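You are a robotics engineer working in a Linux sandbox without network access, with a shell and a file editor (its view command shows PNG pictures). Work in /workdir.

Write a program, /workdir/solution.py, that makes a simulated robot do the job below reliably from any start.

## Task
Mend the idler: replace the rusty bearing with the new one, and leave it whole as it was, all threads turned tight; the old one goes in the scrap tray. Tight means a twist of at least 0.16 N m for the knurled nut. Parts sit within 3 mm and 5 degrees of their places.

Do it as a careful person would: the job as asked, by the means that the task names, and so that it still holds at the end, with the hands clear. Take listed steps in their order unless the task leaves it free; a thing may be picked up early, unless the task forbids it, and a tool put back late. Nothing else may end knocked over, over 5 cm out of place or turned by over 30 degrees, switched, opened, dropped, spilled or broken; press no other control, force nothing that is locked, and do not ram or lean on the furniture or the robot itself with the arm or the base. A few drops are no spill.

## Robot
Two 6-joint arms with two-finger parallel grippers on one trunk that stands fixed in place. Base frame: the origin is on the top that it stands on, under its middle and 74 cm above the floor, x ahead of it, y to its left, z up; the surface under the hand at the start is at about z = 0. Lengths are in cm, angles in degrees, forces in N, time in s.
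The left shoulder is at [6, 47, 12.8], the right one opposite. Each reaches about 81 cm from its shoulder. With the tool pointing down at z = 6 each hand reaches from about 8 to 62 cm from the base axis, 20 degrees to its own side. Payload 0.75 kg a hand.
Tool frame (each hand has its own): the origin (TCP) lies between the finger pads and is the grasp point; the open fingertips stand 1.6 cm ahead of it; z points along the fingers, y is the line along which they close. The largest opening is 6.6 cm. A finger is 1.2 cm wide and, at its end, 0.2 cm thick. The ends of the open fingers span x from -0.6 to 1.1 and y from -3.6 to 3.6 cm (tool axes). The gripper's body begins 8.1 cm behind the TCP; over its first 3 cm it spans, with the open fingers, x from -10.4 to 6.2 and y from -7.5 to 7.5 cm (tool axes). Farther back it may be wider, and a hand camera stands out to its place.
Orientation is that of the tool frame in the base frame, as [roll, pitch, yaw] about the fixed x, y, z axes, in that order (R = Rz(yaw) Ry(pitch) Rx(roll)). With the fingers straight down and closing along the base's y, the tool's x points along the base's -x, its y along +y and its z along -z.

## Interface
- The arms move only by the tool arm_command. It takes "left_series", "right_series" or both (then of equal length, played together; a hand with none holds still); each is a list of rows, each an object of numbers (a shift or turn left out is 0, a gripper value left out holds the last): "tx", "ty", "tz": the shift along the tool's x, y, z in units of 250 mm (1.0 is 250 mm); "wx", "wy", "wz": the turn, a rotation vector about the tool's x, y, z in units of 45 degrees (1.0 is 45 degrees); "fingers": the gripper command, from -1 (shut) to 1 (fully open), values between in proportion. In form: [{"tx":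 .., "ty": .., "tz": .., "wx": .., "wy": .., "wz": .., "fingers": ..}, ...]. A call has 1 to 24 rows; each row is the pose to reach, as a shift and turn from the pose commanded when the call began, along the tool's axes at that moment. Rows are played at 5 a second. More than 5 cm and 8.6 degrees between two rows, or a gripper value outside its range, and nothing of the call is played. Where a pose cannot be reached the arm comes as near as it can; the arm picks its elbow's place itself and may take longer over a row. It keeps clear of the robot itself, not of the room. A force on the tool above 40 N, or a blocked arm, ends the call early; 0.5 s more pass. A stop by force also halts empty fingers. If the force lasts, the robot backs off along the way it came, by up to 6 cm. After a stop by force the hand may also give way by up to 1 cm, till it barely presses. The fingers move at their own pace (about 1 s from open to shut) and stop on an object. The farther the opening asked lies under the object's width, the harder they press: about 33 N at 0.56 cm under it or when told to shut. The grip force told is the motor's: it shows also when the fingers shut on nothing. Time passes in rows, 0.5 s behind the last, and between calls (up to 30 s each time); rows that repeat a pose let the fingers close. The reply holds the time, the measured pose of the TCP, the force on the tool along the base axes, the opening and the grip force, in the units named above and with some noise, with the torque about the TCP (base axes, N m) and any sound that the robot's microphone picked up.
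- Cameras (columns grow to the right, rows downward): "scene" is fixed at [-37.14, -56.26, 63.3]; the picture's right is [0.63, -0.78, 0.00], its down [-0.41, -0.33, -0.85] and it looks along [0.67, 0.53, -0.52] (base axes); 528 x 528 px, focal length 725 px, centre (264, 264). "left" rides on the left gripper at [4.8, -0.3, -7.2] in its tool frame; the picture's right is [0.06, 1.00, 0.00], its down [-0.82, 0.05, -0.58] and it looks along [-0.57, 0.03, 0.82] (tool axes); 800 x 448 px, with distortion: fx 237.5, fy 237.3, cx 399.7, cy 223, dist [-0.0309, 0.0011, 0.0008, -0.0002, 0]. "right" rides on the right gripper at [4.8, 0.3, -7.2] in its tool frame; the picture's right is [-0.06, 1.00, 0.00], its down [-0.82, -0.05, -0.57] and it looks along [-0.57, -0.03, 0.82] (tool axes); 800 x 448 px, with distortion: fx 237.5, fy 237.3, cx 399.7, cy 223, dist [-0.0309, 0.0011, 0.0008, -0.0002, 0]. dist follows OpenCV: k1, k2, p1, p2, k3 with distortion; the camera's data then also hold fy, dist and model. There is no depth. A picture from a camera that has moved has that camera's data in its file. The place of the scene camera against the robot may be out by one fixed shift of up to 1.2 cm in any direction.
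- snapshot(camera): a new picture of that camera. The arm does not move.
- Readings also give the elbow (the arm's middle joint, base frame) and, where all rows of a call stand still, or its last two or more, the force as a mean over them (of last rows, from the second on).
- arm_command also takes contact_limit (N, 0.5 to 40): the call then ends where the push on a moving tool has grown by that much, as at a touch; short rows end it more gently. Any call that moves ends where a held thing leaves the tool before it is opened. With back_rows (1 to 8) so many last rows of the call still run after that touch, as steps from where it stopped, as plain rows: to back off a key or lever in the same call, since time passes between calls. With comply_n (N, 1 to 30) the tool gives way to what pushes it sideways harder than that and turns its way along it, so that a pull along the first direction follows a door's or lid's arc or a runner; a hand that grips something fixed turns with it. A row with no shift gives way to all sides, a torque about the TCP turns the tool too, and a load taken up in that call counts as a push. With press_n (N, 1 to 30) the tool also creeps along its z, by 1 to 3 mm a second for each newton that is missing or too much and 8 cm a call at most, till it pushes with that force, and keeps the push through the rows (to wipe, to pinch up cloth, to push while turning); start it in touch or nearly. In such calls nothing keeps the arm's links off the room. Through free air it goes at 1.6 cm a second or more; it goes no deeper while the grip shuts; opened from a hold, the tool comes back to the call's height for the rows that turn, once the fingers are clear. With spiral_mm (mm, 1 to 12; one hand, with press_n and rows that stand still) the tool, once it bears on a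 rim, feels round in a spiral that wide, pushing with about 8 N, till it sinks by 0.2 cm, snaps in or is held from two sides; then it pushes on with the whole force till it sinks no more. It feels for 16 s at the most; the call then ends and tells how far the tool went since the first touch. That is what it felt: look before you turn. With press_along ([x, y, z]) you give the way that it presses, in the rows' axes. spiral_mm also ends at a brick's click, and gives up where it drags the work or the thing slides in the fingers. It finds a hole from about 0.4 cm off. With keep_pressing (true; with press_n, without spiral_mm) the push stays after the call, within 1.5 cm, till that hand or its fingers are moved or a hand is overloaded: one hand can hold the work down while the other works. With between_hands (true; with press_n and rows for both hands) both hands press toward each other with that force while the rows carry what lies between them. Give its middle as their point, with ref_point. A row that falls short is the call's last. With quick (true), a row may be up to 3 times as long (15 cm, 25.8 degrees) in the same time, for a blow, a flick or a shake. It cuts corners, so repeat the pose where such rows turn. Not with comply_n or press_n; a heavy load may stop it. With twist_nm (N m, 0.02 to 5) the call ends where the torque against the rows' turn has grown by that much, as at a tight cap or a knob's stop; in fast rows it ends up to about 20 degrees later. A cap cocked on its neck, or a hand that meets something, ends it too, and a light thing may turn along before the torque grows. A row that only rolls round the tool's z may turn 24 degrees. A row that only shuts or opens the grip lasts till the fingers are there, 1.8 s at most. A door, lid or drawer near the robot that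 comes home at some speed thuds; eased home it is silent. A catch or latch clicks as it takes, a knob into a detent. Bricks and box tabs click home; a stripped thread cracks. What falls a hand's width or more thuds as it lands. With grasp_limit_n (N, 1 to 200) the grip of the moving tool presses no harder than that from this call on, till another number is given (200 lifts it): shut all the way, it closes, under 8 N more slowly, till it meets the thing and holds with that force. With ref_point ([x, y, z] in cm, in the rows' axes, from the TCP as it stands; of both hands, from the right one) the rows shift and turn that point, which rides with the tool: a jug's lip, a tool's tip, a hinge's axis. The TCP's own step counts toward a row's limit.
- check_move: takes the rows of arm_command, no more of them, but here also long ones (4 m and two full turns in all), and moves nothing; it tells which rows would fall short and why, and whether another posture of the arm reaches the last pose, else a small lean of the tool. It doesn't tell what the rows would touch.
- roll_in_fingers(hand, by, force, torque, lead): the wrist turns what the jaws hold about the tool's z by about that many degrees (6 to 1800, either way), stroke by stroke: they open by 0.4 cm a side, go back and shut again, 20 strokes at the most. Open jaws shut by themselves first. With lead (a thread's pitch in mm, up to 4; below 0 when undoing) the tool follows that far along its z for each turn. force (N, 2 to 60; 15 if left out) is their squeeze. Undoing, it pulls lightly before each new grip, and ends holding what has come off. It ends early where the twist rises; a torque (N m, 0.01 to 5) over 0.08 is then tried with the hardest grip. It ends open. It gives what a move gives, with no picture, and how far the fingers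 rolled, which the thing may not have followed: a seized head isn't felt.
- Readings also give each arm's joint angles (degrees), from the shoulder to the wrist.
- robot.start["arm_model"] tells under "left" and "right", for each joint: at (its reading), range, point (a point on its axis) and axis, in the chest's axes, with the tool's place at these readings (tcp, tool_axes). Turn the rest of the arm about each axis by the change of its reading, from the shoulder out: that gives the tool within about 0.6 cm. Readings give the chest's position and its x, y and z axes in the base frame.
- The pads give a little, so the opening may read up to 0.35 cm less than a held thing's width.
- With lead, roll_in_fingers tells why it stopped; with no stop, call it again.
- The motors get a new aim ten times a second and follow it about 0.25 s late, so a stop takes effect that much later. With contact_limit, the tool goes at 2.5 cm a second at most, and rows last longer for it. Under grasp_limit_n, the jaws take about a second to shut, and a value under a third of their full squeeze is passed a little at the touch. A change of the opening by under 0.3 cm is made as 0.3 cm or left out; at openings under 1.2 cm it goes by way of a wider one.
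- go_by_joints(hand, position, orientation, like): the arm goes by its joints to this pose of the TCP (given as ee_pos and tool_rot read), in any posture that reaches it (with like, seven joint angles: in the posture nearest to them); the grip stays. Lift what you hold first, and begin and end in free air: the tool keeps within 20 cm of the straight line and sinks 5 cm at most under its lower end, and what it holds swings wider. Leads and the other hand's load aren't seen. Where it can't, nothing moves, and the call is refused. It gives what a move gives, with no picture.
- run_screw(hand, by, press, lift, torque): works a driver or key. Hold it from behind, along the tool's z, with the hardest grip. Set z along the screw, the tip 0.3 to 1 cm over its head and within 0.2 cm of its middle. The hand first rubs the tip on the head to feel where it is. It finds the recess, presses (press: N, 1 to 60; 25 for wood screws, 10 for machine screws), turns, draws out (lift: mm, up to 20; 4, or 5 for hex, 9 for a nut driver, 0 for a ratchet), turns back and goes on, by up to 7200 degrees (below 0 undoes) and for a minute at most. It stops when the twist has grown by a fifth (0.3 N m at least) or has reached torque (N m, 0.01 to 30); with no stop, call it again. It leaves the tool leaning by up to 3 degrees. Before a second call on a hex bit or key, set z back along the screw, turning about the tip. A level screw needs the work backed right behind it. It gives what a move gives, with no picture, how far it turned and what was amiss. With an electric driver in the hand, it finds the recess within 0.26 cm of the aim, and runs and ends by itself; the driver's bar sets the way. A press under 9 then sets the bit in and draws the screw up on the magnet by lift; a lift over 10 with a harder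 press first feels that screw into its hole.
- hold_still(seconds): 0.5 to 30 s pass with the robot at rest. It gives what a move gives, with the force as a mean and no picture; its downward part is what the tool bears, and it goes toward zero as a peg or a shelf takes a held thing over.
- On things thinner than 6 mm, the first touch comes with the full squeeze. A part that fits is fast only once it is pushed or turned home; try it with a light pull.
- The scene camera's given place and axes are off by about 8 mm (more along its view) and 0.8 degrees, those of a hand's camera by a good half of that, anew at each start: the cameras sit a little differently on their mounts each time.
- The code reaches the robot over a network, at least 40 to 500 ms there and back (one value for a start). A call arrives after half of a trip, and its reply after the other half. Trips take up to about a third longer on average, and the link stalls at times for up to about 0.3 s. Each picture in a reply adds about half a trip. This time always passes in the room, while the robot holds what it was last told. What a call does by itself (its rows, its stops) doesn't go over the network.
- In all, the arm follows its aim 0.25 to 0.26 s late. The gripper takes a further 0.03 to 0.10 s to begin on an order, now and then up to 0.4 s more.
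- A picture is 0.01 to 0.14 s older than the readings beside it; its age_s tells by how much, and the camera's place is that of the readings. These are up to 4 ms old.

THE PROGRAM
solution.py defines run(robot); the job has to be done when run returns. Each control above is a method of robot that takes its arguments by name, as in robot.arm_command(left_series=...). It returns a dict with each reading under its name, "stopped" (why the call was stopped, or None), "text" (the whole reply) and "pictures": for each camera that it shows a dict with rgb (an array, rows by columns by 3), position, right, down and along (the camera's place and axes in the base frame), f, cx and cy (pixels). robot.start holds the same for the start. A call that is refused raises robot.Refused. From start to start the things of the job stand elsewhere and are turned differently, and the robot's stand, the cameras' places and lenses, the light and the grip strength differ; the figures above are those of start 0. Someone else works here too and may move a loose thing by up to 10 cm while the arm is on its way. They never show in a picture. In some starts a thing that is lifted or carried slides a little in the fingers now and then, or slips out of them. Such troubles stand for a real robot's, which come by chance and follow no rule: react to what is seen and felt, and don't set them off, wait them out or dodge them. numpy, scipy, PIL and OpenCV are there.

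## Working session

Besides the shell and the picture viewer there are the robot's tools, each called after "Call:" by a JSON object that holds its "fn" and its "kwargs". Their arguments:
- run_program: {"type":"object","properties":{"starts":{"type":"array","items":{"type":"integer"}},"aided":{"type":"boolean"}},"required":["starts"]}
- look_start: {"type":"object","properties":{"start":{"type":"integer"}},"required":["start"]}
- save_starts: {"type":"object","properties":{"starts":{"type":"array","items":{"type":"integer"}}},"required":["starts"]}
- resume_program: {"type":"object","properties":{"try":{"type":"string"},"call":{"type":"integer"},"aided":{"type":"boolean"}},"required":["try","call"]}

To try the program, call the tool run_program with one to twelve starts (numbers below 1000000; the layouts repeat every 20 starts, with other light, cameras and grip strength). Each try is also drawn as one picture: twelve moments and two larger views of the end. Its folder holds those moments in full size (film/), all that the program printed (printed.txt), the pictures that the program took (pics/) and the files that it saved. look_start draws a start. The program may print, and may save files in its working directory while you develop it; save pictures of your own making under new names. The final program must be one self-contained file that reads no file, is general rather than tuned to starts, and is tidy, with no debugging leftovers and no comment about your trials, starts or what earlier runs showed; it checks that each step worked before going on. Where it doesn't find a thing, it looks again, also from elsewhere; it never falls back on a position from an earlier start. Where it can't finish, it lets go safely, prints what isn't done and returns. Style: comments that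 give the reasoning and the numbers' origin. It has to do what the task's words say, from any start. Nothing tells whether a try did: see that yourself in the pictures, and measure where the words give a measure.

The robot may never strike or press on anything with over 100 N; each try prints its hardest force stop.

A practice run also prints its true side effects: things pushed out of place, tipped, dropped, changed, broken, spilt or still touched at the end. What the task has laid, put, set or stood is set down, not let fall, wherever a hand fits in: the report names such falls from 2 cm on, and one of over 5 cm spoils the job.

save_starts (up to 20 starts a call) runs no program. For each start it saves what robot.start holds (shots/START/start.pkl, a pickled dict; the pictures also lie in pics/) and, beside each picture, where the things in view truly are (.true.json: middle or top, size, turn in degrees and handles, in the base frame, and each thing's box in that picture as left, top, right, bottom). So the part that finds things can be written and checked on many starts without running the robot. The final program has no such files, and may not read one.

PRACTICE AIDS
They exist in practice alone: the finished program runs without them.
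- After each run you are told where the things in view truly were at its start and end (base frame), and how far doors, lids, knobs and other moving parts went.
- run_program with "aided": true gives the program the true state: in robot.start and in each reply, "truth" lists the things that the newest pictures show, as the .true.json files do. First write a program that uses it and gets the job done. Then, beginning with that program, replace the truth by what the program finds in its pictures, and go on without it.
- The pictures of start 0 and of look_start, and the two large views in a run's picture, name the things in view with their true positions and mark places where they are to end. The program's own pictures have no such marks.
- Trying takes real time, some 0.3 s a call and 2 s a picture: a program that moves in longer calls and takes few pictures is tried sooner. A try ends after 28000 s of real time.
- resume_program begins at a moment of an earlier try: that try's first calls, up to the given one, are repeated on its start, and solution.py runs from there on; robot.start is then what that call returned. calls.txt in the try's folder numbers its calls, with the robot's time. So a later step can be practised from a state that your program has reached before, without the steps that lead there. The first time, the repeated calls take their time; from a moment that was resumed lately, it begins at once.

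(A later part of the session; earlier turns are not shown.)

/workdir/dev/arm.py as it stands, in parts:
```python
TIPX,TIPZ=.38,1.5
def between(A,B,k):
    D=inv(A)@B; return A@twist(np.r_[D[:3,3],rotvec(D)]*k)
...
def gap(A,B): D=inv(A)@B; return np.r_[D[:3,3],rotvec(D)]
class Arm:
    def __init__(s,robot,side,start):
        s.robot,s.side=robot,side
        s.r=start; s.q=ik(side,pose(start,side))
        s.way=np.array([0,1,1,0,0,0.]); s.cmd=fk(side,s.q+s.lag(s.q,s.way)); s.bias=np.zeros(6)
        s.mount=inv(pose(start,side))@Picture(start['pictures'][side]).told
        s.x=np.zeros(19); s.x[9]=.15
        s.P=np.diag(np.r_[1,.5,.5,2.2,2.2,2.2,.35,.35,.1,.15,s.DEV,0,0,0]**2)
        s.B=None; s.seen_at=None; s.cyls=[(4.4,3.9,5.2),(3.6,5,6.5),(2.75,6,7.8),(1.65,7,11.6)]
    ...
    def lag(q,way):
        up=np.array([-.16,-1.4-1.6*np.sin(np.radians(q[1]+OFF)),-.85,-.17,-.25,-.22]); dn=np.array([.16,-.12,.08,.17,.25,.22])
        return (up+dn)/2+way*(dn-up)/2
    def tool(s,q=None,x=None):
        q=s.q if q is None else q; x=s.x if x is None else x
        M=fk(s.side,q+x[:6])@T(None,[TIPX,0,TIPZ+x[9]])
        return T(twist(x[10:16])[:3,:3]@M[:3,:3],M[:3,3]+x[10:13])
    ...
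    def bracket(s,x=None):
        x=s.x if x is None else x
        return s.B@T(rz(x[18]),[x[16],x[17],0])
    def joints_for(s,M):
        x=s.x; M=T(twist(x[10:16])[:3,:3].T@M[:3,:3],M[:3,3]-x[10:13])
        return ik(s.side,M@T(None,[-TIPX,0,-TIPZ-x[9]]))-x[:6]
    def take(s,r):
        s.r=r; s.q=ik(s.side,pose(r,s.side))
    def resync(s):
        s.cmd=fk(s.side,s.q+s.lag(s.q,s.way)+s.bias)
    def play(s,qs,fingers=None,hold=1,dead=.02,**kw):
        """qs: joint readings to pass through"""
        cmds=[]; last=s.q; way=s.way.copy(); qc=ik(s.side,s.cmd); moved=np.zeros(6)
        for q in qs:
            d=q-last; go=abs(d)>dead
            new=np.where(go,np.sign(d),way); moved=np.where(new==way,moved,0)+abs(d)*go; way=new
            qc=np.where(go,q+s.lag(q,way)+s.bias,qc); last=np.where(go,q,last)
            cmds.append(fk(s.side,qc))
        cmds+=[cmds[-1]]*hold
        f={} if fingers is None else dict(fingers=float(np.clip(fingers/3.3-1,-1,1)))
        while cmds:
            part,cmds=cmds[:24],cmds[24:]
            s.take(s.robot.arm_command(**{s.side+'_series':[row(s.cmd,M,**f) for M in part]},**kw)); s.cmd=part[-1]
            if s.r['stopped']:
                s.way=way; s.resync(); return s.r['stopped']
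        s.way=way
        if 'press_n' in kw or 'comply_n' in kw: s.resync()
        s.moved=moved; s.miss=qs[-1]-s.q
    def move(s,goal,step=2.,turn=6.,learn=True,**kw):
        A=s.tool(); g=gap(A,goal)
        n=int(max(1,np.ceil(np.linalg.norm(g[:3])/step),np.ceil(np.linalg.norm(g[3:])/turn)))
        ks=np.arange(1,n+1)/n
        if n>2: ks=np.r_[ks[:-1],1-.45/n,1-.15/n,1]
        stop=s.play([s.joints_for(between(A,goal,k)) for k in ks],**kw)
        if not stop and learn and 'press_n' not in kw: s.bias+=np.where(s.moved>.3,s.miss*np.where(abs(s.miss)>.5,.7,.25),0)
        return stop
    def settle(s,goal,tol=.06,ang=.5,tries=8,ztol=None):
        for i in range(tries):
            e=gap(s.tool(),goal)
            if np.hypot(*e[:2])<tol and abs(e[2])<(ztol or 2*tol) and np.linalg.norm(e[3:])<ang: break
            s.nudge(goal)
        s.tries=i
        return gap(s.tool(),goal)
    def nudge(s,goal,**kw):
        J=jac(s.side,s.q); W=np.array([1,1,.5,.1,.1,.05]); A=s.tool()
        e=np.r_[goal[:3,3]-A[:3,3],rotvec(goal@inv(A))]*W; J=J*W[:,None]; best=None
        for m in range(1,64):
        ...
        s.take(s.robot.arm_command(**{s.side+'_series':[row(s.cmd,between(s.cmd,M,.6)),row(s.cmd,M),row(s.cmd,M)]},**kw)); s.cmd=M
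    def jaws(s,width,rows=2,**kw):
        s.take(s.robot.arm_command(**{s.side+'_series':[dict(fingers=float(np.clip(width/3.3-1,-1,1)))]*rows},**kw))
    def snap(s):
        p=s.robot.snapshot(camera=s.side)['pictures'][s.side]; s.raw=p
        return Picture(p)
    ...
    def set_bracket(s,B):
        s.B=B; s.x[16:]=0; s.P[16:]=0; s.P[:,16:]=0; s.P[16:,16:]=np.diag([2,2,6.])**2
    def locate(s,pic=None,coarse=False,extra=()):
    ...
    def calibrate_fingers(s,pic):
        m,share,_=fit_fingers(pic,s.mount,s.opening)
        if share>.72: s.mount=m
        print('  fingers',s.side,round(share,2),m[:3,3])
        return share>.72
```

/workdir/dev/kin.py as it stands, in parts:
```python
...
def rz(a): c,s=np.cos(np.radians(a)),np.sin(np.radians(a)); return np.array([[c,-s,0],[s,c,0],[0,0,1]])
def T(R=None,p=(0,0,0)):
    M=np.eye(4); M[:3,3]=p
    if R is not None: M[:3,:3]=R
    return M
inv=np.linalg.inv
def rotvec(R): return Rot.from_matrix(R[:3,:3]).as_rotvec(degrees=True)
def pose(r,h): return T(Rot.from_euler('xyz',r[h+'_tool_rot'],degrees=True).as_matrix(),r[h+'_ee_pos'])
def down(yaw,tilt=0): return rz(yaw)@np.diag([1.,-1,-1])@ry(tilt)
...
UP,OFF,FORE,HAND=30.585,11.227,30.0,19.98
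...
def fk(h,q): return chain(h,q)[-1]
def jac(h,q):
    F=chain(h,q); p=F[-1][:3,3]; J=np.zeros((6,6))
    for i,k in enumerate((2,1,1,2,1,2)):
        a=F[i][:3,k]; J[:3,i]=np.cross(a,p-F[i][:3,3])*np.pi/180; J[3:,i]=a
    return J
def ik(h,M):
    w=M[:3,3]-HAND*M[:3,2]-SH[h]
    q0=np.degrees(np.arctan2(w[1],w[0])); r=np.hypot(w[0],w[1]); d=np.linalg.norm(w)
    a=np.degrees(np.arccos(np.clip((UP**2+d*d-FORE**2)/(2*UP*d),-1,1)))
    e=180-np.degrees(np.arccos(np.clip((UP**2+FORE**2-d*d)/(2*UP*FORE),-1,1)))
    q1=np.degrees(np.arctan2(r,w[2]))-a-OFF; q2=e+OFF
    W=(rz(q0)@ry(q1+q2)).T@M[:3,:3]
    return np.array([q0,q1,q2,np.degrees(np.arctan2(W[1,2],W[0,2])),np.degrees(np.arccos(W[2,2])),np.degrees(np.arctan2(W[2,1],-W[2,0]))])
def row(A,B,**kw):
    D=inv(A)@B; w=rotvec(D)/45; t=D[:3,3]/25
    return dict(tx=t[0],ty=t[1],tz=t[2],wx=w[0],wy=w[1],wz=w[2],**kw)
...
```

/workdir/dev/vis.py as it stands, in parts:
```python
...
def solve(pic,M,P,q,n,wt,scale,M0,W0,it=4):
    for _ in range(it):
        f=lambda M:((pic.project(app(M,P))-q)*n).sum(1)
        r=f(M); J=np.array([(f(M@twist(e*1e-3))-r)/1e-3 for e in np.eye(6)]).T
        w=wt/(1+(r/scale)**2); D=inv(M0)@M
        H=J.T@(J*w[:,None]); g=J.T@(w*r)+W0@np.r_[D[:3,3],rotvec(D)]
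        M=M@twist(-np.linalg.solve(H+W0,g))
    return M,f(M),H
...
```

```bash
cd /workdir && python3 -c "
import pickle,numpy as np
np.set_printoptions(precision=2,suppress=True,linewidth=200)
L=pickle.load(open('runs/007_start0/log.pkl','rb'))
q0=L[0][2]
for i,(tag,qc,q,t,f) in enumerate(L):
    print(i,tag,'%.2f'%(qc[0]-L[0][1][0]),' q',q-q0,' lag',qc-q)
"
```

```text
0 step 0.00  q [0. 0. 0. 0. 0. 0.]  lag [ 0.13 -0.16 -0.43 -0.01  0.07  0.05]
1 step 0.15  q [ 0.18  0.28  0.03 -0.06  0.32  0.18]  lag [ 0.1  -0.3  -0.31  0.2  -0.1   0.02]
2 step 0.30  q [0.37 0.34 0.06 0.34 0.46 0.45]  lag [ 0.06 -0.2  -0.19 -0.05 -0.09 -0.1 ]
3 step 0.45  q [0.5  0.29 0.15 0.35 0.42 0.57]  lag [ 0.08  0.   -0.13  0.1   0.1  -0.08]
4 step 0.60  q [0.58 0.45 0.33 0.43 0.38 0.64]  lag [ 0.15 -0.02 -0.17  0.16  0.3   0.01]
5 step 0.75  q [0.81 0.51 0.64 0.5  0.46 0.95]  lag [ 0.08  0.08 -0.32  0.24  0.37 -0.15]
6 step 0.90  q [1.05 0.74 0.68 0.55 0.75 1.19]  lag [-0.02 -0.   -0.22  0.34  0.22 -0.24]
7 step 1.05  q [1.07 0.88 0.69 1.06 0.99 1.16]  lag [ 0.12  0.01 -0.07 -0.01  0.13 -0.07]
8 step 1.20  q [1.08 1.06 0.71 1.12 1.23 1.17]  lag [ 0.25 -0.03  0.06  0.07  0.04  0.08]
9 step 1.35  q [1.34 1.3  0.8  1.24 1.55 1.49]  lag [ 0.15 -0.11  0.11  0.1  -0.13 -0.09]
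10 step 1.50  q [1.55 1.44 0.93 1.24 1.78 1.69]  lag [ 0.08 -0.11  0.14  0.25 -0.21 -0.14]
11 step 1.65  q [1.66 1.53 1.29 1.62 1.69 1.76]  lag [ 0.12 -0.04 -0.07  0.02  0.03 -0.06]
12 step 1.80  q [1.71 1.61 1.58 1.75 1.84 1.78]  lag [ 0.22  0.03 -0.21  0.04  0.03  0.07]
13 step 1.95  q [2.01 2.   1.7  1.83 1.9  2.14]  lag [ 0.08 -0.22 -0.18  0.11  0.13 -0.14]
14 step 2.10  q [2.19 2.06 1.87 1.96 1.95 2.4 ]  lag [ 0.04 -0.12 -0.21  0.13  0.22 -0.25]
15 step 2.25  q [2.22 2.14 1.85 2.19 2.1  2.2 ]  lag [ 0.17 -0.05 -0.03  0.05  0.23  0.09]
16 step 2.40  q [2.35 2.35 1.85 2.29 2.32 2.41]  lag [ 0.18 -0.11  0.12  0.1   0.16  0.04]
17 step 2.55  q [2.44 2.44 1.92 2.41 2.44 2.57]  lag [ 0.24 -0.06  0.2   0.13  0.18  0.02]
18 step 2.70  q [2.58 2.56 2.13 2.5  2.55 2.68]  lag [ 0.26 -0.02  0.14  0.19  0.22  0.07]
19 step 2.85  q [2.62 2.9  2.07 2.71 2.87 2.78]  lag [ 0.36 -0.21  0.35  0.13  0.06  0.12]
20 step 2.70  q [2.66 2.97 2.09 2.68 3.05 2.8 ]  lag [ 0.17 -0.43  0.17  0.01 -0.27 -0.05]
21 step 2.55  q [2.64 2.92 2.19 2.46 2.91 2.68]  lag [ 0.05 -0.53 -0.07  0.08 -0.29 -0.09]
22 step 2.40  q [2.62 2.96 2.15 2.52 2.86 2.57]  lag [-0.09 -0.72 -0.18 -0.13 -0.38 -0.13]
23 step 2.25  q [2.37 2.97 2.08 2.51 2.79 2.33]  lag [ 0.02 -0.89 -0.26 -0.26 -0.46 -0.03]
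24 step 2.10  q [2.34 3.   2.03 2.11 2.6  2.32]  lag [-0.1  -1.06 -0.36 -0.01 -0.43 -0.18]
25 step 1.95  q [2.27 2.96 2.03 2.05 2.42 2.17]  lag [-0.18 -1.18 -0.52 -0.1  -0.39 -0.17]
26 step 1.80  q [2.13 2.96 2.04 1.8  2.09 2.06]  lag [-0.2  -1.33 -0.67 -0.   -0.22 -0.21]
27 step 1.65  q [1.93 2.98 1.84 1.65 2.12 1.88]  lag [-0.14 -1.5  -0.62 -0.01 -0.39 -0.18]
28 step 1.50  q [1.87 2.99 1.77 1.36 1.77 1.86]  lag [-0.24 -1.65 -0.7   0.13 -0.2  -0.31]
29 step 1.35  q [1.64 3.   1.48 1.33 1.56 1.56]  lag [-0.16 -1.81 -0.56  0.01 -0.14 -0.16]
30 step 1.20  q [1.47 3.04 1.29 1.1  1.6  1.31]  lag [-0.13 -2.   -0.53  0.09 -0.33 -0.06]
31 step 1.05  q [1.28 3.   1.29 1.13 1.38 1.14]  lag [-0.1  -2.11 -0.67 -0.09 -0.25 -0.04]
32 step 0.90  q [1.28 2.97 1.06 0.78 1.14 1.08]  lag [-0.25 -2.23 -0.59  0.11 -0.17 -0.13]
33 step 0.75  q [1.02 2.92 0.9  0.81 1.08 0.83]  lag [-0.14 -2.33 -0.58 -0.07 -0.26 -0.03]
34 step 0.60  q [1.   2.67 0.84 0.46 0.89 0.76]  lag [-0.27 -2.23 -0.68  0.13 -0.22 -0.11]
35 step 0.45  q [0.7  2.38 0.86 0.49 0.53 0.47]  lag [-0.11 -2.09 -0.84 -0.05 -0.01  0.02]
36 step 0.30  q [0.52 2.37 0.47 0.27 0.47 0.23]  lag [-0.08 -2.23 -0.6   0.02 -0.09  0.12]
37 step 0.15  q [0.5  2.37 0.12 0.14 0.42 0.33]  lag [-0.21 -2.38 -0.41 -0.   -0.2  -0.13]
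38 step 0.00  q [ 0.37  2.3  -0.08  0.04  0.39  0.12]  lag [-0.24 -2.46 -0.35 -0.05 -0.32 -0.07]
39 step -0.15  q [ 0.29  1.76 -0.03 -0.2  -0.04  0.08]  lag [-0.31 -2.07 -0.55  0.04 -0.04 -0.18]
40 step -0.30  q [ 0.07  1.86 -0.3  -0.35  0.1  -0.13]  lag [-0.23 -2.32 -0.43  0.04 -0.33 -0.12]
41 step -0.45  q [-0.2   1.49 -0.2  -0.36 -0.35 -0.49]  lag [-0.11 -2.1  -0.68 -0.1  -0.03  0.09]
42 step -0.60  q [-0.28  1.45 -0.39 -0.58 -0.47 -0.64]  lag [-0.19 -2.22 -0.65 -0.03 -0.06  0.09]
43 step -0.75  q [-0.3   1.49 -0.53 -0.72 -0.39 -0.65]  lag [-0.32 -2.4  -0.65 -0.04 -0.29 -0.05]
44 step -0.90  q [-0.43  1.23 -0.73 -0.9  -0.41 -0.57]  lag [-0.34 -2.3  -0.61 -0.01 -0.41 -0.28]
45 step -1.05  q [-0.66  1.13 -0.68 -1.04 -0.75 -0.78]  lag [-0.25 -2.34 -0.8  -0.02 -0.23 -0.22]
46 step -1.20  q [-0.95  0.98 -0.95 -1.11 -1.01 -1.07]  lag [-0.11 -2.35 -0.69 -0.1  -0.12 -0.08]
47 step -1.35  q [-1.    0.91 -1.14 -1.37 -1.16 -1.19]  lag [-0.22 -2.42 -0.64  0.01 -0.12 -0.11]
48 step -1.50  q [-0.97  0.65 -1.21 -1.6  -1.4  -1.15]  lag [-0.39 -2.31 -0.73  0.1  -0.03 -0.3 ]
49 step -1.65  q [-1.05  0.18 -1.23 -1.77 -1.75 -1.21]  lag [-0.47 -1.99 -0.86  0.11  0.17 -0.39]
50 step -1.50  q [-1.31  0.17 -1.24 -1.32 -1.77 -1.51]  lag [-0.06 -1.83 -0.69 -0.19  0.35  0.06]
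51 step -1.35  q [-1.29  0.22 -1.19 -1.35 -1.73 -1.49]  lag [ 0.07 -1.73 -0.59 -0.01  0.46  0.19]
52 step -1.20  q [-1.23  0.14 -1.1  -1.3  -1.65 -1.33]  lag [ 0.16 -1.5  -0.53  0.09  0.52  0.18]
53 step -1.05  q [-1.19  0.14 -1.08 -1.09 -1.34 -1.32]  lag [ 0.28 -1.35 -0.4   0.03  0.36  0.31]
54 step -0.90  q [-0.96  0.2  -1.12 -0.9  -1.24 -1.1 ]  lag [ 0.19 -1.26 -0.22 -0.    0.41  0.25]
55 step -0.75  q [-0.8   0.2  -1.03 -0.61 -1.04 -0.86]  lag [ 0.19 -1.11 -0.15 -0.15  0.36  0.16]
56 step -0.60  q [-0.53  0.19 -1.02 -0.65 -0.9  -0.58]  lag [ 0.06 -0.95 -0.02  0.04  0.37  0.03]
57 step -0.45  q [-0.43  0.15 -1.   -0.63 -0.3  -0.49]  lag [ 0.12 -0.77  0.11  0.17 -0.07  0.09]
58 step -0.30  q [-0.28  0.17 -0.6  -0.36 -0.3  -0.36]  lag [ 0.12 -0.63 -0.13  0.05  0.07  0.1 ]
59 step -0.15  q [-0.16  0.14 -0.27 -0.28 -0.29 -0.34]  lag [ 0.15 -0.45 -0.32  0.12  0.21  0.24]
60 step 0.00  q [-0.15  0.15 -0.22  0.14 -0.26 -0.36]  lag [ 0.28 -0.31 -0.21 -0.15  0.33  0.4 ]
61 step 0.15  q [ 0.11  0.11  0.16  0.05 -0.19 -0.09]  lag [ 0.17 -0.12 -0.45  0.09  0.41  0.29]
62 step 0.30  q [ 0.33  0.13  0.2   0.09 -0.02  0.22]  lag [ 0.11  0.01 -0.33  0.2   0.39  0.13]
63 step 0.45  q [0.49 0.19 0.21 0.09 0.26 0.38]  lag [ 0.09  0.1  -0.2   0.35  0.26  0.12]
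64 step 0.60  q [0.51 0.38 0.29 0.59 0.38 0.46]  lag [ 0.23  0.05 -0.13 -0.    0.3   0.19]
65 step 0.75  q [0.64 0.62 0.29 0.66 0.58 0.68]  lag [ 0.24 -0.03  0.02  0.08  0.24  0.11]
66 step 0.90  q [0.74 0.67 0.61 0.8  0.59 0.77]  lag [ 0.29  0.06 -0.15  0.09  0.38  0.18]
67 step 1.05  q [0.96 0.88 0.66 0.93 0.86 0.97]  lag [ 0.23  0.   -0.04  0.11  0.26  0.13]
68 step 1.20  q [1.1  0.95 0.91 1.01 0.98 1.19]  lag [ 0.24  0.09 -0.15  0.18  0.3   0.06]
69 step 1.35  q [1.36 1.16 1.11 1.   1.06 1.43]  lag [ 0.12  0.03 -0.2   0.34  0.36 -0.04]
70 step 1.50  q [1.37 1.43 1.15 1.49 1.28 1.4 ]  lag [ 0.26 -0.09 -0.08  0.    0.3   0.14]
71 step 1.65  q [1.58 1.42 1.35 1.51 1.43 1.59]  lag [ 0.21  0.06 -0.13  0.13  0.29  0.11]
72 step 1.80  q [1.79 1.47 1.57 1.6  1.61 1.78]  lag [ 0.14  0.17 -0.2   0.19  0.27  0.06]
73 step 1.95  q [1.97 1.74 1.56 1.55 1.75 2.04]  lag [ 0.11  0.04 -0.05  0.39  0.28 -0.04]
74 step 2.10  q [2.18 1.95 1.66 1.92 1.93 2.21]  lag [ 0.06 -0.01  0.01  0.17  0.24 -0.06]
75 step 1.70  q [2.06 2.   1.63 1.97 1.99 2.08]  lag [-0.22 -0.46 -0.36 -0.28 -0.22 -0.34]
76 step 1.30  q [1.68 1.95 1.36 1.41 1.94 1.75]  lag [-0.25 -0.82 -0.5  -0.12 -0.57 -0.41]
77 step 0.90  q [1.2  1.92 1.15 1.22 1.32 1.12]  lag [-0.16 -1.19 -0.68 -0.33 -0.34 -0.17]
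78 step 0.50  q [0.89 1.98 0.76 0.44 0.72 0.89]  lag [-0.26 -1.64 -0.7   0.06 -0.15 -0.34]
79 step 0.10  q [0.46 1.95 0.38 0.03 0.41 0.4 ]  lag [-0.22 -2.01 -0.71  0.06 -0.24 -0.25]
80 step -0.30  q [ 0.24  1.69  0.01 -0.36  0.1   0.24]  lag [-0.41 -2.16 -0.74  0.05 -0.33 -0.49]
81 step -0.70  q [-0.41  1.54 -0.85 -0.66 -0.04 -0.47]  lag [-0.16 -2.4  -0.28 -0.05 -0.59 -0.18]
82 step -1.10  q [-0.8   1.   -1.04 -0.92 -0.45 -0.94]  lag [-0.16 -2.26 -0.49 -0.19 -0.58 -0.11]
83 step -1.50  q [-1.26  0.34 -1.02 -1.29 -1.35 -1.27]  lag [-0.1  -2.   -0.91 -0.21 -0.08 -0.18]
84 step -1.90  q [-1.63  0.13 -1.55 -1.56 -1.62 -1.62]  lag [-0.13 -2.19 -0.78 -0.35 -0.2  -0.23]
85 step -2.30  q [-2.19 -0.36 -2.04 -1.93 -1.72 -2.28]  lag [ 0.02 -2.11 -0.7  -0.38 -0.51  0.02]
86 step -2.70  q [-2.51 -0.55 -2.65 -2.56 -2.05 -2.67]  lag [-0.06 -2.31 -0.48 -0.15 -0.58  0.02]
87 step -2.30  q [-2.2  -0.83 -2.53 -2.53 -2.36 -2.38]  lag [ 0.04 -1.63 -0.2   0.22  0.14  0.12]
88 step -1.90  q [-1.77 -0.82 -2.05 -2.32 -2.06 -1.94]  lag [ 0.   -1.24 -0.29  0.42  0.23  0.09]
89 step -1.50  q [-1.34 -0.83 -1.74 -1.82 -1.85 -1.54]  lag [-0.03 -0.84 -0.19  0.31  0.42  0.09]
90 step -1.10  q [-1.04 -0.85 -1.05 -1.17 -1.63 -1.17]  lag [ 0.07 -0.41 -0.48  0.06  0.6   0.12]
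91 step -0.70  q [-0.73 -0.79 -0.89 -0.65 -1.   -0.8 ]  lag [ 0.16 -0.07 -0.25 -0.06  0.37  0.14]
92 step -0.30  q [-0.26 -0.51 -0.37 -0.49 -0.59 -0.32]  lag [ 0.09  0.05 -0.36  0.18  0.37  0.07]
93 step 0.10  q [ 0.06 -0.04 -0.29  0.14  0.   -0.04]  lag [ 0.17 -0.02 -0.04 -0.05  0.17  0.19]
94 step 0.50  q [0.53 0.41 0.15 0.37 0.16 0.5 ]  lag [ 0.11 -0.07 -0.09  0.12  0.42  0.05]
95 step 0.90  q [1.02 0.93 0.39 0.65 0.67 0.95]  lag [ 0.02 -0.19  0.08  0.24  0.3  -0.  ]
96 step 1.30  q [1.22 1.11 0.98 1.26 0.94 1.19]  lag [ 0.21  0.03 -0.11  0.03  0.43  0.16]
97 step 1.70  q [1.73 1.46 1.38 1.43 1.42 1.65]  lag [ 0.1   0.08 -0.11  0.26  0.35  0.1 ]
98 step 2.10  q [2.17 2.1  1.58 1.78 2.19 2.09]  lag [ 0.07 -0.16  0.09  0.31 -0.02  0.06]
99 hold 2.10  q [2.14 2.19 1.57 1.9  2.28 2.15]  lag [ 0.1  -0.25  0.1   0.19 -0.1   0.  ]
100 dither 2.16  q [2.19 2.96 2.37 2.24 1.83 2.18]  lag [ 0.1  -1.09 -0.38 -0.09  0.08  0.14]
101 dither 2.75  q [2.72 3.45 1.81 1.52 1.79 2.06]  lag [ 0.16 -1.04 -0.49 -0.06  0.07  0.11]
102 dither 0.94  q [0.91 2.99 1.28 1.56 2.   2.01]  lag [ 0.16 -1.16 -0.24  0.16 -0.1  -0.02]
103 dither 2.31  q [2.36 3.84 1.88 2.77 1.8  2.28]  lag [ 0.09 -1.38 -0.28  0.    0.04  0.04]
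104 dither 2.55  q [2.62 3.32 1.63 1.61 1.68 2.28]  lag [ 0.06 -1.34 -0.33  0.02  0.27 -0.02]
105 dither 1.60  q [1.92 2.94 2.02 2.49 2.16 2.42]  lag [-0.19 -1.11 -0.43 -0.13  0.12 -0.09]
106 dither 1.77  q [2.   3.15 2.32 2.87 1.52 2.95]  lag [-0.09 -1.28 -0.26 -0.03  0.02 -0.04]
107 dither 2.77  q [2.96 3.34 2.02 1.96 3.06 3.09]  lag [-0.05 -1.01 -0.22 -0.03 -0.15  0.03]
108 dither 3.00  q [3.13 3.64 2.19 1.55 1.98 2.6 ]  lag [ 0.01 -1.04 -0.34 -0.06  0.19 -0.13]
109 dither 1.46  q [1.62 3.87 2.21 2.58 1.31 1.75]  lag [-0.03 -1.74 -0.33 -0.14  0.27  0.07]
110 slow+ 1.88  q [2.01 1.34 2.68 1.66 2.06 1.92]  lag [ 0.    0.01 -0.14  0.19  0.28  0.09]
111 slow+ 2.89  q [2.96 2.68 2.45 0.87 1.79 2.45]  lag [ 0.06 -0.08 -0.47  0.12  0.41  0.04]
112 slow+ 2.60  q [2.58 1.87 2.82 1.32 1.8  2.67]  lag [ 0.16 -0.24 -0.24  0.11  0.04 -0.05]
113 slow+ 2.12  q [2.31 2.96 1.95 1.39 1.71 1.69]  lag [-0.05 -0.02 -0.19  0.38  0.28 -0.09]
114 slow+ 1.46  q [1.42 2.29 2.33 2.68 1.64 2.84]  lag [ 0.18 -0.03 -0.37  0.06  0.15  0.15]
115 slow+ 1.96  q [1.99 2.65 1.84 1.55 1.95 2.68]  lag [ 0.1   0.07 -0.39  0.18  0.35 -0.01]
116 slow+ 2.18  q [2.22 1.99 0.99 1.51 2.26 2.59]  lag [ 0.1  -0.34  0.01 -0.12  0.17  0.05]
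117 slow+ 2.02  q [1.97 1.48 2.1  1.35 1.63 2.44]  lag [ 0.18 -0.08 -0.    0.1   0.19  0.02]
118 slow+ 0.97  q [1.02 2.27 1.47 1.95 2.01 2.14]  lag [ 0.09 -0.14 -0.1   0.2   0.12  0.11]
119 slow+ 2.45  q [2.54 1.83 2.68 2.29 2.4  2.87]  lag [ 0.04 -0.27 -0.3   0.16  0.19 -0.14]
120 slow- 2.49  q [2.61 4.56 2.16 1.6  2.44 1.59]  lag [ 0.02 -2.2  -0.45 -0.22 -0.34  0.18]
121 slow- 1.39  q [1.65 4.14 2.1  1.76 1.76 2.29]  lag [-0.12 -2.08 -0.71 -0.18 -0.11 -0.01]
122 slow- 2.28  q [2.51 4.79 2.27 2.59 3.1  2.75]  lag [-0.1  -2.19 -0.61  0.02 -0.23 -0.02]
123 slow- 0.92  q [1.29 4.83 2.34 2.36 2.63 2.36]  lag [-0.24 -2.27 -0.51 -0.05 -0.27 -0.02]
124 slow- 2.26  q [2.53 3.9  1.52 2.16 1.83 2.81]  lag [-0.14 -2.15 -0.8  -0.13 -0.06 -0.12]
125 slow- 1.96  q [2.06 4.27 1.66 1.9  2.73 1.18]  lag [ 0.03 -2.29 -0.42 -0.07 -0.57  0.23]
126 slow- 2.25  q [2.4  3.89 1.86 1.06 2.59 1.88]  lag [-0.01 -2.   -0.79 -0.17 -0.16  0.12]
127 slow- 1.83  q [2.09 3.94 3.32 2.14 2.36 1.39]  lag [-0.12 -2.12 -0.75 -0.07 -0.14  0.01]
128 slow- 2.92  q [3.18 4.45 2.95 2.29 2.82 2.32]  lag [-0.13 -2.06 -0.75 -0.17 -0.19  0.01]
129 slow- 2.41  q [2.63 4.25 1.49 2.9  1.68 2.06]  lag [-0.09 -2.39 -0.56 -0.3  -0.47 -0.03]
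```

```bash
cd /workdir && cat > dev/t10.py <<'EOF'
exec(open('dev/kin.py').read())
np.set_printoptions(precision=2,suppress=True,linewidth=200)
L=pickle.load(open('runs/007_start0/log.pkl','rb'))
h='right'
E=[]
for i,(tag,qc,q,t,f) in enumerate(L):
    A,B=fk(h,qc),fk(h,q); az=qc[0]
    e=rz(-az)@(B[:3,3]-A[:3,3]); w=rz(-az)@rotvec(B@inv(A)); E.append(np.r_[e,w])
    if i<20 or 33<i<50 or i>98: print(i,tag,e*10,w,np.array(f))
E=np.array(E)
for n,s in (('+',slice(5,20)),('-',slice(35,50)),('+',slice(62,75)),('dither',slice(100,110)),('slow+',slice(110,120)),('slow-',slice(120,130))):
    print(n,E[s].mean(0),E[s].std(0))
EOF
python3 dev/t10.py
```

```text
0 step [-1.21 -0.9  -3.37] [ 0.01  0.52 -0.09] [-5.6 -8.3 -2. ]
1 step [-1.21 -1.4  -3.66] [-0.19  0.71 -0.07] [-5.9 -9.3 -3.7]
2 step [-0.81 -0.24 -2.36] [ 0.05  0.48 -0.16] [-4.2 -4.9 -1. ]
3 step [-0.17 -0.9  -0.67] [-0.1   0.03 -0.15] [ 0.1 -2.2  3. ]
4 step [ 0.41 -1.61 -1.  ] [-0.16 -0.12 -0.14] [1.1 0.3 4.1]
5 step [-0.07 -1.37 -1.13] [-0.24 -0.12 -0.22] [1.1 1.7 3.2]
6 step [-0.1  -1.05 -1.18] [-0.35  0.01 -0.19] [-1.2 -2.   1.8]
7 step [ 0.17 -0.76 -0.34] [ 0.01 -0.06 -0.19] [-1.1 -2.1  2.4]
8 step [ 0.42 -1.98  0.08] [-0.07 -0.07 -0.16] [ 0.  -1.3  2.5]
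9 step [ 0.12 -1.37 -0.2 ] [-0.11  0.14 -0.23] [-0.5 -2.6  1.9]
10 step [-0.06 -1.42 -0.  ] [-0.26  0.18 -0.19] [-1.6 -3.2  2.1]
11 step [-0.13 -0.91 -0.61] [-0.03  0.08 -0.18] [-0.8 -1.1  2.9]
12 step [-0.77 -1.66 -0.84] [-0.04  0.15 -0.15] [2.  2.  4.8]
13 step [-0.12 -0.9  -2.37] [-0.12  0.27 -0.21] [-1.9 -4.4  0.3]
14 step [-0.   -0.75 -1.92] [-0.16  0.12 -0.28] [-2.  -2.9  3. ]
15 step [ 0.72 -1.29 -0.58] [-0.04 -0.15 -0.08] [ 0.4 -0.9  2.6]
16 step [ 1.15 -1.55 -0.26] [-0.09 -0.17 -0.14] [-0.6 -1.8  2.7]
17 step [ 1.53 -2.09  0.45] [-0.13 -0.32 -0.21] [2.1 1.1 3.7]
18 step [ 1.39 -2.38  0.35] [-0.18 -0.34 -0.17] [ 1.1 -0.3  3. ]
19 step [ 1.88 -2.85  0.14] [-0.11 -0.2  -0.22] [ 0.  -0.8  2.6]
34 step [ -1.41   1.39 -18.7 ] [-0.14  3.13  0.18] [ 1.3  2.  -5.3]
35 step [ -1.39   0.93 -18.67] [0.05 2.94 0.13] [ 1.5  2.6 -4.6]
36 step [ -0.49   0.5  -18.46] [-0.01  2.92  0.21] [ 3.3  5.3 -4.1]
37 step [  0.14   1.47 -18.56] [-0.01  2.98  0.08] [-0.7 -1.3 -6.9]
38 step [  0.11   1.83 -18.87] [0.04 3.13 0.16] [ 1.1  3.4 -4.9]
39 step [  0.    2.  -17.3] [-0.06  2.66  0.13] [ 5.   7.5 -1. ]
40 step [ -0.2    1.47 -18.44] [-0.05  3.08  0.12] [-0.2  1.8 -3.6]
41 step [ -0.28   1.15 -18.29] [0.1  2.81 0.19] [ 3.7  5.2 -1.7]
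42 step [ -0.05   1.43 -18.95] [0.03 2.92 0.28] [ 0.  -1.2 -7. ]
43 step [ -0.58   2.39 -20.32] [0.03 3.34 0.26] [-1.1  1.  -7. ]
44 step [ -0.86   2.39 -19.41] [0.   3.31 0.05] [ 1.2  1.3 -4.7]
45 step [ -0.84   1.86 -20.81] [0.02 3.37 0.03] [ 0.   1.1 -5.7]
46 step [  0.1    1.15 -20.31] [0.1  3.15 0.02] [ 3.   2.9 -4.8]
47 step [  0.48   1.52 -20.64] [-0.01  3.17  0.1 ] [ 0.3  0.7 -6.4]
48 step [  0.44   2.45 -20.37] [-0.09  3.06  0.09] [ 2.4  5.2 -2. ]
49 step [  0.36   2.96 -18.81] [-0.1   2.66  0.09] [ 4.8  7.5 -0.3]
99 hold [ 0.26 -1.3  -1.22] [-0.18  0.26 -0.07] [-0.4 -1.7  2.5]
100 dither [-0.57 -0.38 -9.13] [0.11 1.39 0.02] [7.1 8.6 3.5]
101 dither [-1.09 -0.9  -9.41] [ 0.07  1.46 -0.07] [-2.1 -1.7 -2.1]
102 dither [-0.4  -1.64 -9.01] [-0.16  1.5  -0.16] [-0.1  0.9 -0.9]
103 dither [ -0.15  -0.58 -10.68] [ 0.    1.62 -0.05] [-0.9  0.3 -3. ]
104 dither [  0.52  -0.5  -10.74] [-0.02  1.4  -0.09] [3.3 6.3 1. ]
105 dither [-0.6   1.74 -9.49] [0.11 1.42 0.08] [ 0.3  1.2 -0.6]
106 dither [-0.15  0.72 -9.85] [0.03 1.52 0.04] [3.  2.9 0.5]
107 dither [-0.77  0.43 -7.68] [0.03 1.38 0.09] [ 0.1 -0.9  0.4]
108 dither [-0.16  0.14 -8.68] [ 0.04  1.2  -0.15] [-1.4 -1.9 -2.5]
109 dither [  0.65   0.65 -13.37] [0.14 1.79 0.06] [ 8.4 12.1  3.9]
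110 slow+ [ 0.36 -0.67 -0.73] [-0.17 -0.15  0.11] [1.1 0.6 3.9]
111 slow+ [-0.52 -0.86 -2.98] [-0.12  0.14 -0.01] [-1.8 -3.4  0.8]
112 slow+ [-0.69 -1.41 -2.74] [-0.11  0.44 -0.19] [-2.9 -4.9  1.1]
113 slow+ [ 0.17 -0.96 -1.21] [-0.39 -0.07  0.02] [-0.9 -1.8  2.5]
114 slow+ [-0.99 -1.41 -2.06] [-0.04  0.24 -0.03] [2.3 2.5 5.2]
115 slow+ [-0.51 -1.27 -1.56] [-0.18 -0.02 -0.09] [2.8 2.1 4.3]
116 slow+ [ 0.91 -0.26 -2.34] [ 0.12  0.17 -0.07] [-0.8 -2.4  1.1]
117 slow+ [ 0.72 -1.58 -0.62] [-0.1  -0.11 -0.15] [2.2 1.6 4.6]
118 slow+ [ 0.15 -1.27 -1.5 ] [-0.18  0.11  0.04] [2.6 1.9 4.7]
119 slow+ [-0.41 -0.86 -3.32] [-0.18  0.39 -0.16] [-1.6 -2.8  1.3]
120 slow- [ -1.78   0.65 -16.69] [0.25 2.98 0.13] [-0.5 -0.6 -6.7]
121 slow- [ -2.08   1.48 -17.35] [0.18 2.9  0.09] [-1.1 -0.9 -6.7]
122 slow- [ -2.18   0.58 -17.31] [-0.03  3.03  0.09] [ 3.1  3.5 -5. ]
123 slow- [ -1.89   1.79 -17.4 ] [0.05 3.06 0.22] [-0.9 -0.9 -7.8]
124 slow- [ -1.99   1.37 -18.38] [ 0.11  3.01 -0.  ] [-1.9 -0.5 -7.3]
125 slow- [ -2.17   0.02 -17.14] [0.1  3.27 0.2 ] [ 1.8  2.2 -4.5]
126 slow- [ -2.47   0.65 -17.11] [0.18 2.95 0.11] [ 0.5  0.6 -4.9]
127 slow- [ -2.53   1.06 -17.42] [0.07 3.01 0.13] [ 0.7  1.6 -5. ]
128 slow- [ -2.77   1.43 -16.94] [0.17 2.99 0.12] [-0.7  1.2 -6.7]
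129 slow- [ -2.34   1.62 -18.74] [0.29 3.42 0.04] [-0.6  0.9 -7. ]
+ [ 0.04 -0.15 -0.06 -0.13 -0.03 -0.19] [0.07 0.06 0.08 0.1  0.18 0.04]
- [-0.02  0.17 -1.92  0.    3.04  0.13] [0.05 0.06 0.1  0.06 0.21 0.08]
+ [ 0.05 -0.18 -0.04 -0.17 -0.21 -0.08] [0.03 0.03 0.05 0.12 0.06 0.06]
dither [-0.03 -0.   -0.98  0.04  1.47 -0.02] [0.05 0.09 0.15 0.08 0.15 0.09]
slow+ [-0.01 -0.11 -0.19 -0.14  0.11 -0.05] [0.06 0.04 0.09 0.12 0.19 0.09]
slow- [-0.22  0.11 -1.74  0.14  3.06  0.11] [0.03 0.05 0.06 0.09 0.15 0.06]
```

```bash
cd /workdir && cat > dev/t11.py <<'EOF'
import json,numpy as np,glob
SH={'L':np.array([6,47]),'R':np.array([6,-47])}
for s in range(20):
    TH={}
    for c in ('scene','left','right'):
        for t in json.load(open(f'shots/{s}/pics/000_{c}.true.json'))['things']: TH[t['name']]=t
    o=f'{s:2d} '
    for n in ('idler bracket','new bearing','scrap tray','spares board','pulley leaflet'):
        if n not in TH: o+=f'| {n[:5]} unseen '.ljust(33); continue
        p=np.array(TH[n]['centre'][:2])
        o+=f"| {n[:5]} ({p[0]:4.1f},{p[1]:5.1f})"+(f" L{np.linalg.norm(p-SH['L']):3.0f} R{np.linalg.norm(p-SH['R']):3.0f}" if n[:3] in('idl','new','scr') else '')+f" y{TH[n]['yaw']:4.0f} "
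        if n=='new bearing': o+=f"t{TH[n]['tilt']:2d}"
    print(o)
EOF
python3 dev/t11.py; ls tmp
```

```text
 0 | idler (22.5, -7.5) L 57 R 43 y-139 | new b (33.2, 19.4) L 39 R 72 y -25 t28| scrap (28.3,-32.2) L 82 R 27 y-126 | spare (28.1, 24.3) y -98 | pulle (48.4, -5.3) y -92 
 1 | idler (21.3,  5.1) L 45 R 54 y-130 | new b (40.4, 29.0) L 39 R 83 y-142 t 0| scrap (32.1,-24.5) L 76 R 34 y -89 | spare (42.7, 35.7) y -86 | pulle (55.7, -0.7) y -97 
 2 | idler (19.1, -6.1) L 55 R 43 y-112 | new b (27.9, 32.7) L 26 R 83 y 116 t 0| scrap (23.8,-25.4) L 75 R 28 y -63 | spare (27.3, 38.4) y -67 | pulle (45.4,  4.1) y -94 
 3 | idler (22.4,  7.9) L 42 R 57 y -56 | new b (32.6, 45.9) L 27 R 97 y -29 t 0| scrap (33.0,-22.7) L 75 R 36 y-112 | spare (30.2, 42.8) y-114 | pulle (55.3, -0.3) y -87 
 4 | idler (22.0,  5.2) L 45 R 55 y-102 | new b (37.7, 40.6) L 32 R 93 y 142 t 0| scrap (41.9,-18.9) L 75 R 46 y -61 | spare (36.6, 34.6) y -70 | pulle (57.7,  8.7) y -86 
 5 | idler (41.0,  4.7) L 55 R 62 y -57 | new b (38.3, 35.3) L 34 R 88 y-165 t 0| scrap (42.2,-27.1) L 82 R 41 y-122 | spare (38.6, 37.6) y-123 | pulle (62.3,  1.2) y -87 
 6 | idler (23.3,  1.7) L 48 R 52 y-159 | new b (34.4, 37.9) L 30 R 90 y -13 t 0| scrap (29.8,-23.5) L 74 R 33 y -92 | spare (30.0, 36.5) y -91 | pulle (49.3, -1.4) y -89 
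 7 | idler ( 5.5, 20.3) L 27 R 67 y -63 | new b (26.2, 31.4) L 26 R 81 y 180 t26| scrap (25.5,-21.4) L 71 R 32 y -65 | spare (24.5, 39.2) y -69 | pulle (46.7,  4.0) y -88 
 8 | idler (23.5, 17.2) L 35 R 67 y-132 | new b (32.3, 39.9) L 27 R 91 y  58 t 0| scrap (28.0,-22.1) L 73 R 33 y-114 | spare (31.3, 35.6) y -99 | pulle (49.6, 12.8) y -92 
 9 | idler (27.1, 15.8) L 38 R 66 y -76 | new b (26.1, 34.3) L 24 R 84 y  41 t24| scrap (25.8,-20.1) L 70 R 33 y-112 | spare (28.0, 42.4) y -87 | pulle (47.0, 11.0) y -93 
10 | idler (26.4,  3.2) L 48 R 54 y-101 | new b (24.0, 37.5) L 20 R 86 y 123 t29| scrap (39.4,-20.9) L 76 R 42 y -62 | spare (28.1, 42.1) y -64 | pulle (52.5, 16.0) y -83 
11 | idler (23.7,  5.9) L 45 R 56 y -80 | new b (36.2, 37.6) L 32 R 90 y  79 t 0| scrap (37.9,-28.4) L 82 R 37 y -99 | spare (33.9, 34.7) y -88 | pulle (54.4, 17.0) y -89 
12 | idler (26.5,  7.8) L 44 R 59 y-112 | new b (27.2, 28.1) L 28 R 78 y-140 t 0| scrap (33.7,-26.7) L 79 R 34 y -75 | spare (26.8, 31.6) y -95 | pulle (50.0,  8.9) y -83 
13 | idler (14.5,  0.5) L 47 R 48 y -76 | new b (36.7, 40.4) L 31 R 93 y 136 t 0| scrap (39.0,-12.8) L 68 R 48 y-101 | spare (33.2, 39.0) y -57 | pulle (55.2, 22.5) y -88 
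14 | idler (12.7, 17.8) L 30 R 65 y -93 | new b (26.8, 27.8) L 28 R 78 y   9 t 0| scrap (16.7,-29.8) L 78 R 20 y -92 | spare (26.6, 35.3) y-117 | pulle unseen                   
15 | idler (14.6,  2.6) L 45 R 50 y -87 | new b (21.3, 28.9) L 24 R 77 y -85 t 0| scrap (22.7,-19.7) L 69 R 32 y -85 | spare (21.5, 35.7) y-128 | pulle (39.7, 12.6) y -94 
16 | idler (15.0, -5.7) L 53 R 42 y-137 | new b (25.0, 35.5) L 22 R 85 y-164 t20| scrap (25.7,-26.3) L 76 R 29 y -91 | spare (33.4, 32.3) y -66 | pulle (48.4,-12.4) y -92 
17 | idler (16.6,  8.7) L 40 R 57 y-113 | new b (29.5, 28.7) L 30 R 79 y  31 t26| scrap (38.2,-28.5) L 82 R 37 y -85 | spare (35.2, 31.1) y -86 | pulle (52.5, 10.6) y -91 
18 | idler (24.7, -1.2) L 52 R 49 y-115 | new b (25.1, 44.0) L 19 R 93 y   8 t39| scrap (31.1,-24.5) L 76 R 34 y -75 | spare (28.6, 37.5) y -69 | pulle (49.3,  0.0) y -86 
19 | idler (32.6, 11.2) L 45 R 64 y-132 | new b (33.8, 39.5) L 29 R 91 y-139 t 0| scrap (34.6,-28.9) L 81 R 34 y -61 | spare (31.9, 36.9) y-104 | pulle (54.4,  9.7) y -90 
a.png
b.png
cal.pkl
f0.png
f8.png
s0.png
scenes0.png
scenes1.png
```

```bash
cd /workdir && python3 - <<'EOF'
s=open('dev/arm.py').read()
a=s.index('    def take(s,r):'); b=s.index('    def jaws(')
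new='''    def take(s,r):
        s.r=r; s.q=ik(s.side,pose(r,s.side))
    def resync(s):
        s.qc=s.q+s.lag(s.q,s.way)
    def send(s,qcs,fingers=None,**kw):
        f={} if fingers is None else dict(fingers=float(np.clip(fingers/3.3-1,-1,1)))
        while qcs:
            part,qcs=qcs[:24],qcs[24:]; A=fk(s.side,s.qc)
            s.take(s.robot.arm_command(**{s.side+'_series':[row(A,fk(s.side,q),**f) for q in part]},**kw)); s.qc=part[-1]
            if s.r['stopped']: break
        if s.r['stopped'] or 'press_n' in kw or 'comply_n' in kw: s.resync()
        return s.r['stopped']
    def play(s,qs,hold=1,dead=.02,free=True,**kw):
        """qs: joint readings to pass through"""
        qcs=[]; last=s.q; qc=s.qc; moved=np.zeros(6)
        for q in qs:
            d=q-last; go=abs(d)>dead
            new=np.where(go,np.sign(d),s.way); moved=np.where(new==s.way,moved,0)+abs(d)*go; s.way=new
            qc=np.where(go,q+s.lag(q,s.way),qc); last=np.where(go,q,last)
            qc[2]=max(qc[2],OFF+6); qcs.append(qc)
        stop=s.send(qcs+[qc]*hold,**kw)
        if free and not stop:
            miss=s.q+s.lag(s.q,s.way)-s.qc
            s.qc=s.qc+np.where(moved>.3,miss*np.where(abs(miss)>.5,.8,.3),0)
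            s.qc=np.clip(s.qc,s.q+s.lag(s.q,-1)-.5,s.q+s.lag(s.q,1)+.5)
        return stop
    def move(s,goal,step=2.,turn=6.,**kw):
        A=s.tool(); g=gap(A,goal)
        n=int(max(1,np.ceil(np.linalg.norm(g[:3])/step),np.ceil(np.linalg.norm(g[3:])/turn)))
        ks=np.arange(1,n+1)/n
        if n>2: ks=np.r_[ks[:-1],1-.45/n,1-.15/n,1]
        return s.play([s.joints_for(between(A,goal,k)) for k in ks],**kw)
    def settle(s,goal,tol=.06,ang=.7,tries=6,ztol=.15):
        for i in range(tries):
            e=gap(s.tool(),goal)
            if np.hypot(*e[:2])<tol and abs(e[2])<ztol and np.linalg.norm(e[3:5])<ang: break
            s.nudge(goal,ztol)
        s.tries=i
        return gap(s.tool(),goal)
    def nudge(s,goal,ztol=.15,**kw):
        J=jac(s.side,s.q); W=np.array([1,1,.06/ztol,.08,.08,.03]); A=s.tool()
        e=np.r_[goal[:3,3]-A[:3,3],rotvec(goal@inv(A))]*W; J=J*W[:,None]; best=None
        for m in range(1,64):
            k=np.array([m>>j&1 for j in range(6)],bool); d=np.zeros(6)
            d[k]=np.linalg.solve(J[:,k].T@J[:,k]+3e-4*np.eye(k.sum()),J[:,k].T@e)
            sd=np.where(np.sign(d)==s.way,1,1.5)*np.array([.06,.09,.1,.07,.12,.1])*k
            c=((J@d-e)**2).sum()+((J*sd)**2).sum()
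            if best is None or c<best[0]: best=(c,d)
        d=best[1]; way=np.where(d!=0,np.sign(d),s.way)
        qc=s.qc+.85*d+.9*(s.lag(s.q,way)-s.lag(s.q,s.way)); s.way=way
        s.send([s.qc+.7*(qc-s.qc),qc,qc],**kw)
'''
s=s[:a]+new+s[b:]
s=s.replace("s.cmd=fk(side,s.q+s.lag(s.q,s.way)); s.bias=np.zeros(6)","s.resync()")
open('dev/arm.py','w').write(s)
EOF
cat > dev/exp5.py <<'EOF'
def tru(r,names=None):
    for t in r.get('truth',[]):
        if 'centre' in t and (names is None or any(n in t['name'] for n in names)): print('    true',t['name'],t['centre'],'yaw',t['yaw'],'tilt',t['tilt'],t['foot_top_z'])
def say(a,tag,text=False):
    r=a.r; h=a.side
    print(tag,'t',r['t'],'tip',(T(None,-a.bracket()[:3,3])@a.tool())[:3,3],'tilt',a.tool()[:2,2]*57.3,'open',a.opening,'grip',r[h+'_grasp_force'],'F',a.force,'M',r[h+'_wrist_torque'],'stop',r['stopped'])
    if text: print('   |'+'\n   |'.join(l for l in r['text'].split('\n') if not l.startswith(('left_','right_','chest','t:'))))
def run(robot):
    np.set_printoptions(precision=2,suppress=True,linewidth=200)
    TR={t['name']:t for t in robot.start['truth']}; b=TR['idler bracket']; c=np.array([*b['centre'][:2],0])
    arms={h:Arm(robot,h,robot.start) for h in SH}
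    h=min(SH,key=lambda h:np.linalg.norm(c-SH[h])); a=arms[h]; o=arms['left' if h=='right' else 'right']
    az=np.degrees(np.arctan2(*(c-SH[h])[1::-1]))+180
    a.set_bracket(T(rz(b['yaw']),c))
    for i,(d,dy,tl) in enumerate((((5,0,26),0,0),((3,4,19),25,0),((3,-4,19),-25,0),((0,0,14),0,0))):
        c=a.bracket()[:3,3]
        a.move(T(down(az+dy,tl),c+rz(az)@d),3); pic=a.snap()
        if i<2: a.calibrate_fingers(pic)
        a.locate(pic,coarse=i<1)
    at=lambda z,x=TIPX:T(down(az),a.bracket()[:3,3]+[0,0,z])@T(None,[x,0,0])
    a.move(at(12.5),1,fingers=4.2); print(a.settle(at(12.5)),a.tries); a.locate()
    a.move(at(10.35),.5); print(a.settle(at(10.35)),a.tries); a.locate(); say(a,'at nut')
    a.jaws(0,6,grasp_limit_n=15); say(a,'shut',1); a.locate()
    for i in range(3):
        a.take(robot.roll_in_fingers(hand=h,by=-720,force=20,lead=-1.25,torque=.5)); a.resync(); say(a,'rolled',1)
        a.locate(); tru(robot.snapshot(camera='scene'),['nut','washer'])
        if a.opening<2.9: break
EOF
cat dev/kin.py dev/vis.py dev/arm.py dev/exp5.py > solution.py
```

```text
(no output)
```

Call:
{"fn": "run_program", "kwargs": {"starts": [0], "aided": true}}

```text
start 0: the program ran to its end; ended at 122 s after 23 calls; force stops 0; side effects: id washer is still touched; id nut is still touched; picture: runs/008_start0/film.png
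truly, at the start (base frame, cm): idler bracket middle [22.5, -7.5, 5.5], turned -139.0 degrees; new bearing middle [33.2, 19.4, 1.1], turned -25.0 degrees; step pulley middle [22.5, -7.5, 6.4], turned -139.0 degrees; flanged bush middle [22.5, -7.5, 8.4], turned -139.0 degrees; end washer middle [22.5, -7.5, 9.9], turned -139.0 degrees; knurled nut middle [22.5, -7.5, 10.9], turned -139.0 degrees; scrap top [28.3, -32.2, 0.4], turned -126.0 degrees; scrap tray middle [28.3, -32.2, 1.3], turned -126.0 degrees; spares board middle [28.1, 24.3, 0.8], turned -98.0 degrees; pulley leaflet middle [48.4, -5.3, 13.3], turned -92.0 degrees
truly, at the end (base frame, cm): idler bracket middle [22.5, -7.5, 5.5], turned -139.0 degrees; new bearing middle [33.2, 19.4, 1.1], turned -25.0 degrees; step pulley middle [22.5, -7.5, 6.4], turned -139.0 degrees; flanged bush middle [22.5, -7.5, 8.4], turned -139.0 degrees; end washer middle [22.6, -7.6, 10.0], turned -140.0 degrees; knurled nut middle [22.5, -7.5, 11.0], turned 171.0 degrees; scrap top [28.3, -32.2, 0.4], turned -126.0 degrees; pulley leaflet middle [48.4, -5.3, 13.3], turned -92.0 degrees; scrap tray middle [28.3, -32.2, 1.3], turned -126.0 degrees; spares board middle [28.1, 24.3, 0.8], turned -98.0 degrees
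  fingers right 0.99 [ 5.24  0.56 -7.98]
  locate right True 148 0.96 shift [-0.24  0.19  0.43  1.7  -1.81 -0.23] tip [ 4.38  2.04 26.09]
  fingers right 1.0 [ 5.24  0.56 -7.98]
  locate right True 131 0.94 shift [-0.21 -0.15 -0.12 -0.5   0.35  0.03] tip [ 0.66  4.86 19.17]
  locate right True 131 0.95 shift [ 0.01 -0.01  0.01  0.14 -0.07 -0.08] tip [ 4.48 -2.13 18.77]
  locate right True 130 1.0 shift [-0.01  0.03 -0.05 -0.01 -0.01  0.1 ] tip [-0.1   0.07 14.1 ]
[ 0.    0.03  0.05  0.07  0.4  -0.08] 2
  locate right True 93 0.98 shift [-0.04 -0.02  0.01  0.03 -0.02 -0.02] tip [ 0.28  0.19 12.55]
[ 0.01 -0.03 -0.02  0.16 -0.08 -0.13] 4
  locate right True 77 1.0 shift [-0.03  0.02  0.02  0.02  0.    0.01] tip [ 0.33  0.11 10.31]
at nut t 26.5 tip [-0.18 -0.3  10.31] tilt [-0.17 -0.02] open 4.19 grip 0.1 F [-2.  -4.7  1.3] M [0.11, -0.13, 0.02] stop None
shut t 29.9 tip [-0.16 -0.32 10.17] tilt [-0.17 -0.01] open 2.59 grip 12.5 F [1.3  1.31 3.31] M [-0.25, 0.05, 0.05] stop None
   |right joints allow a turn about the tool's z of: [170.0, -170.0]
  locate right True 78 1.0 shift [ 0.   -0.02 -0.02 -0.01  0.01  0.02] tip [ 0.32  0.16 10.19]
rolled t 121.1 tip [0.2  0.18 9.8 ] tilt [-0.1  -0.64] open 2.72 grip 19.5 F [-1.46 -5.45  3.5 ] M [0.32, -0.13, -0.03] stop the grip shut on nothing
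   |fingers rolled: -330.0
   |strokes: 5
   |stopped: the grip shut on nothing
  locate right True 43 1.0 shift [ 0.   -0.03 -0.03  0.02  0.03  0.01] tip [-0.24 -0.03  9.83]
    true end washer [22.6, -7.6, 10.0] yaw -140.0 tilt 3 [9.7, 10.2]
    true knurled nut [22.5, -7.5, 11.0] yaw 171.0 tilt 0 [10.2, 11.7]
```

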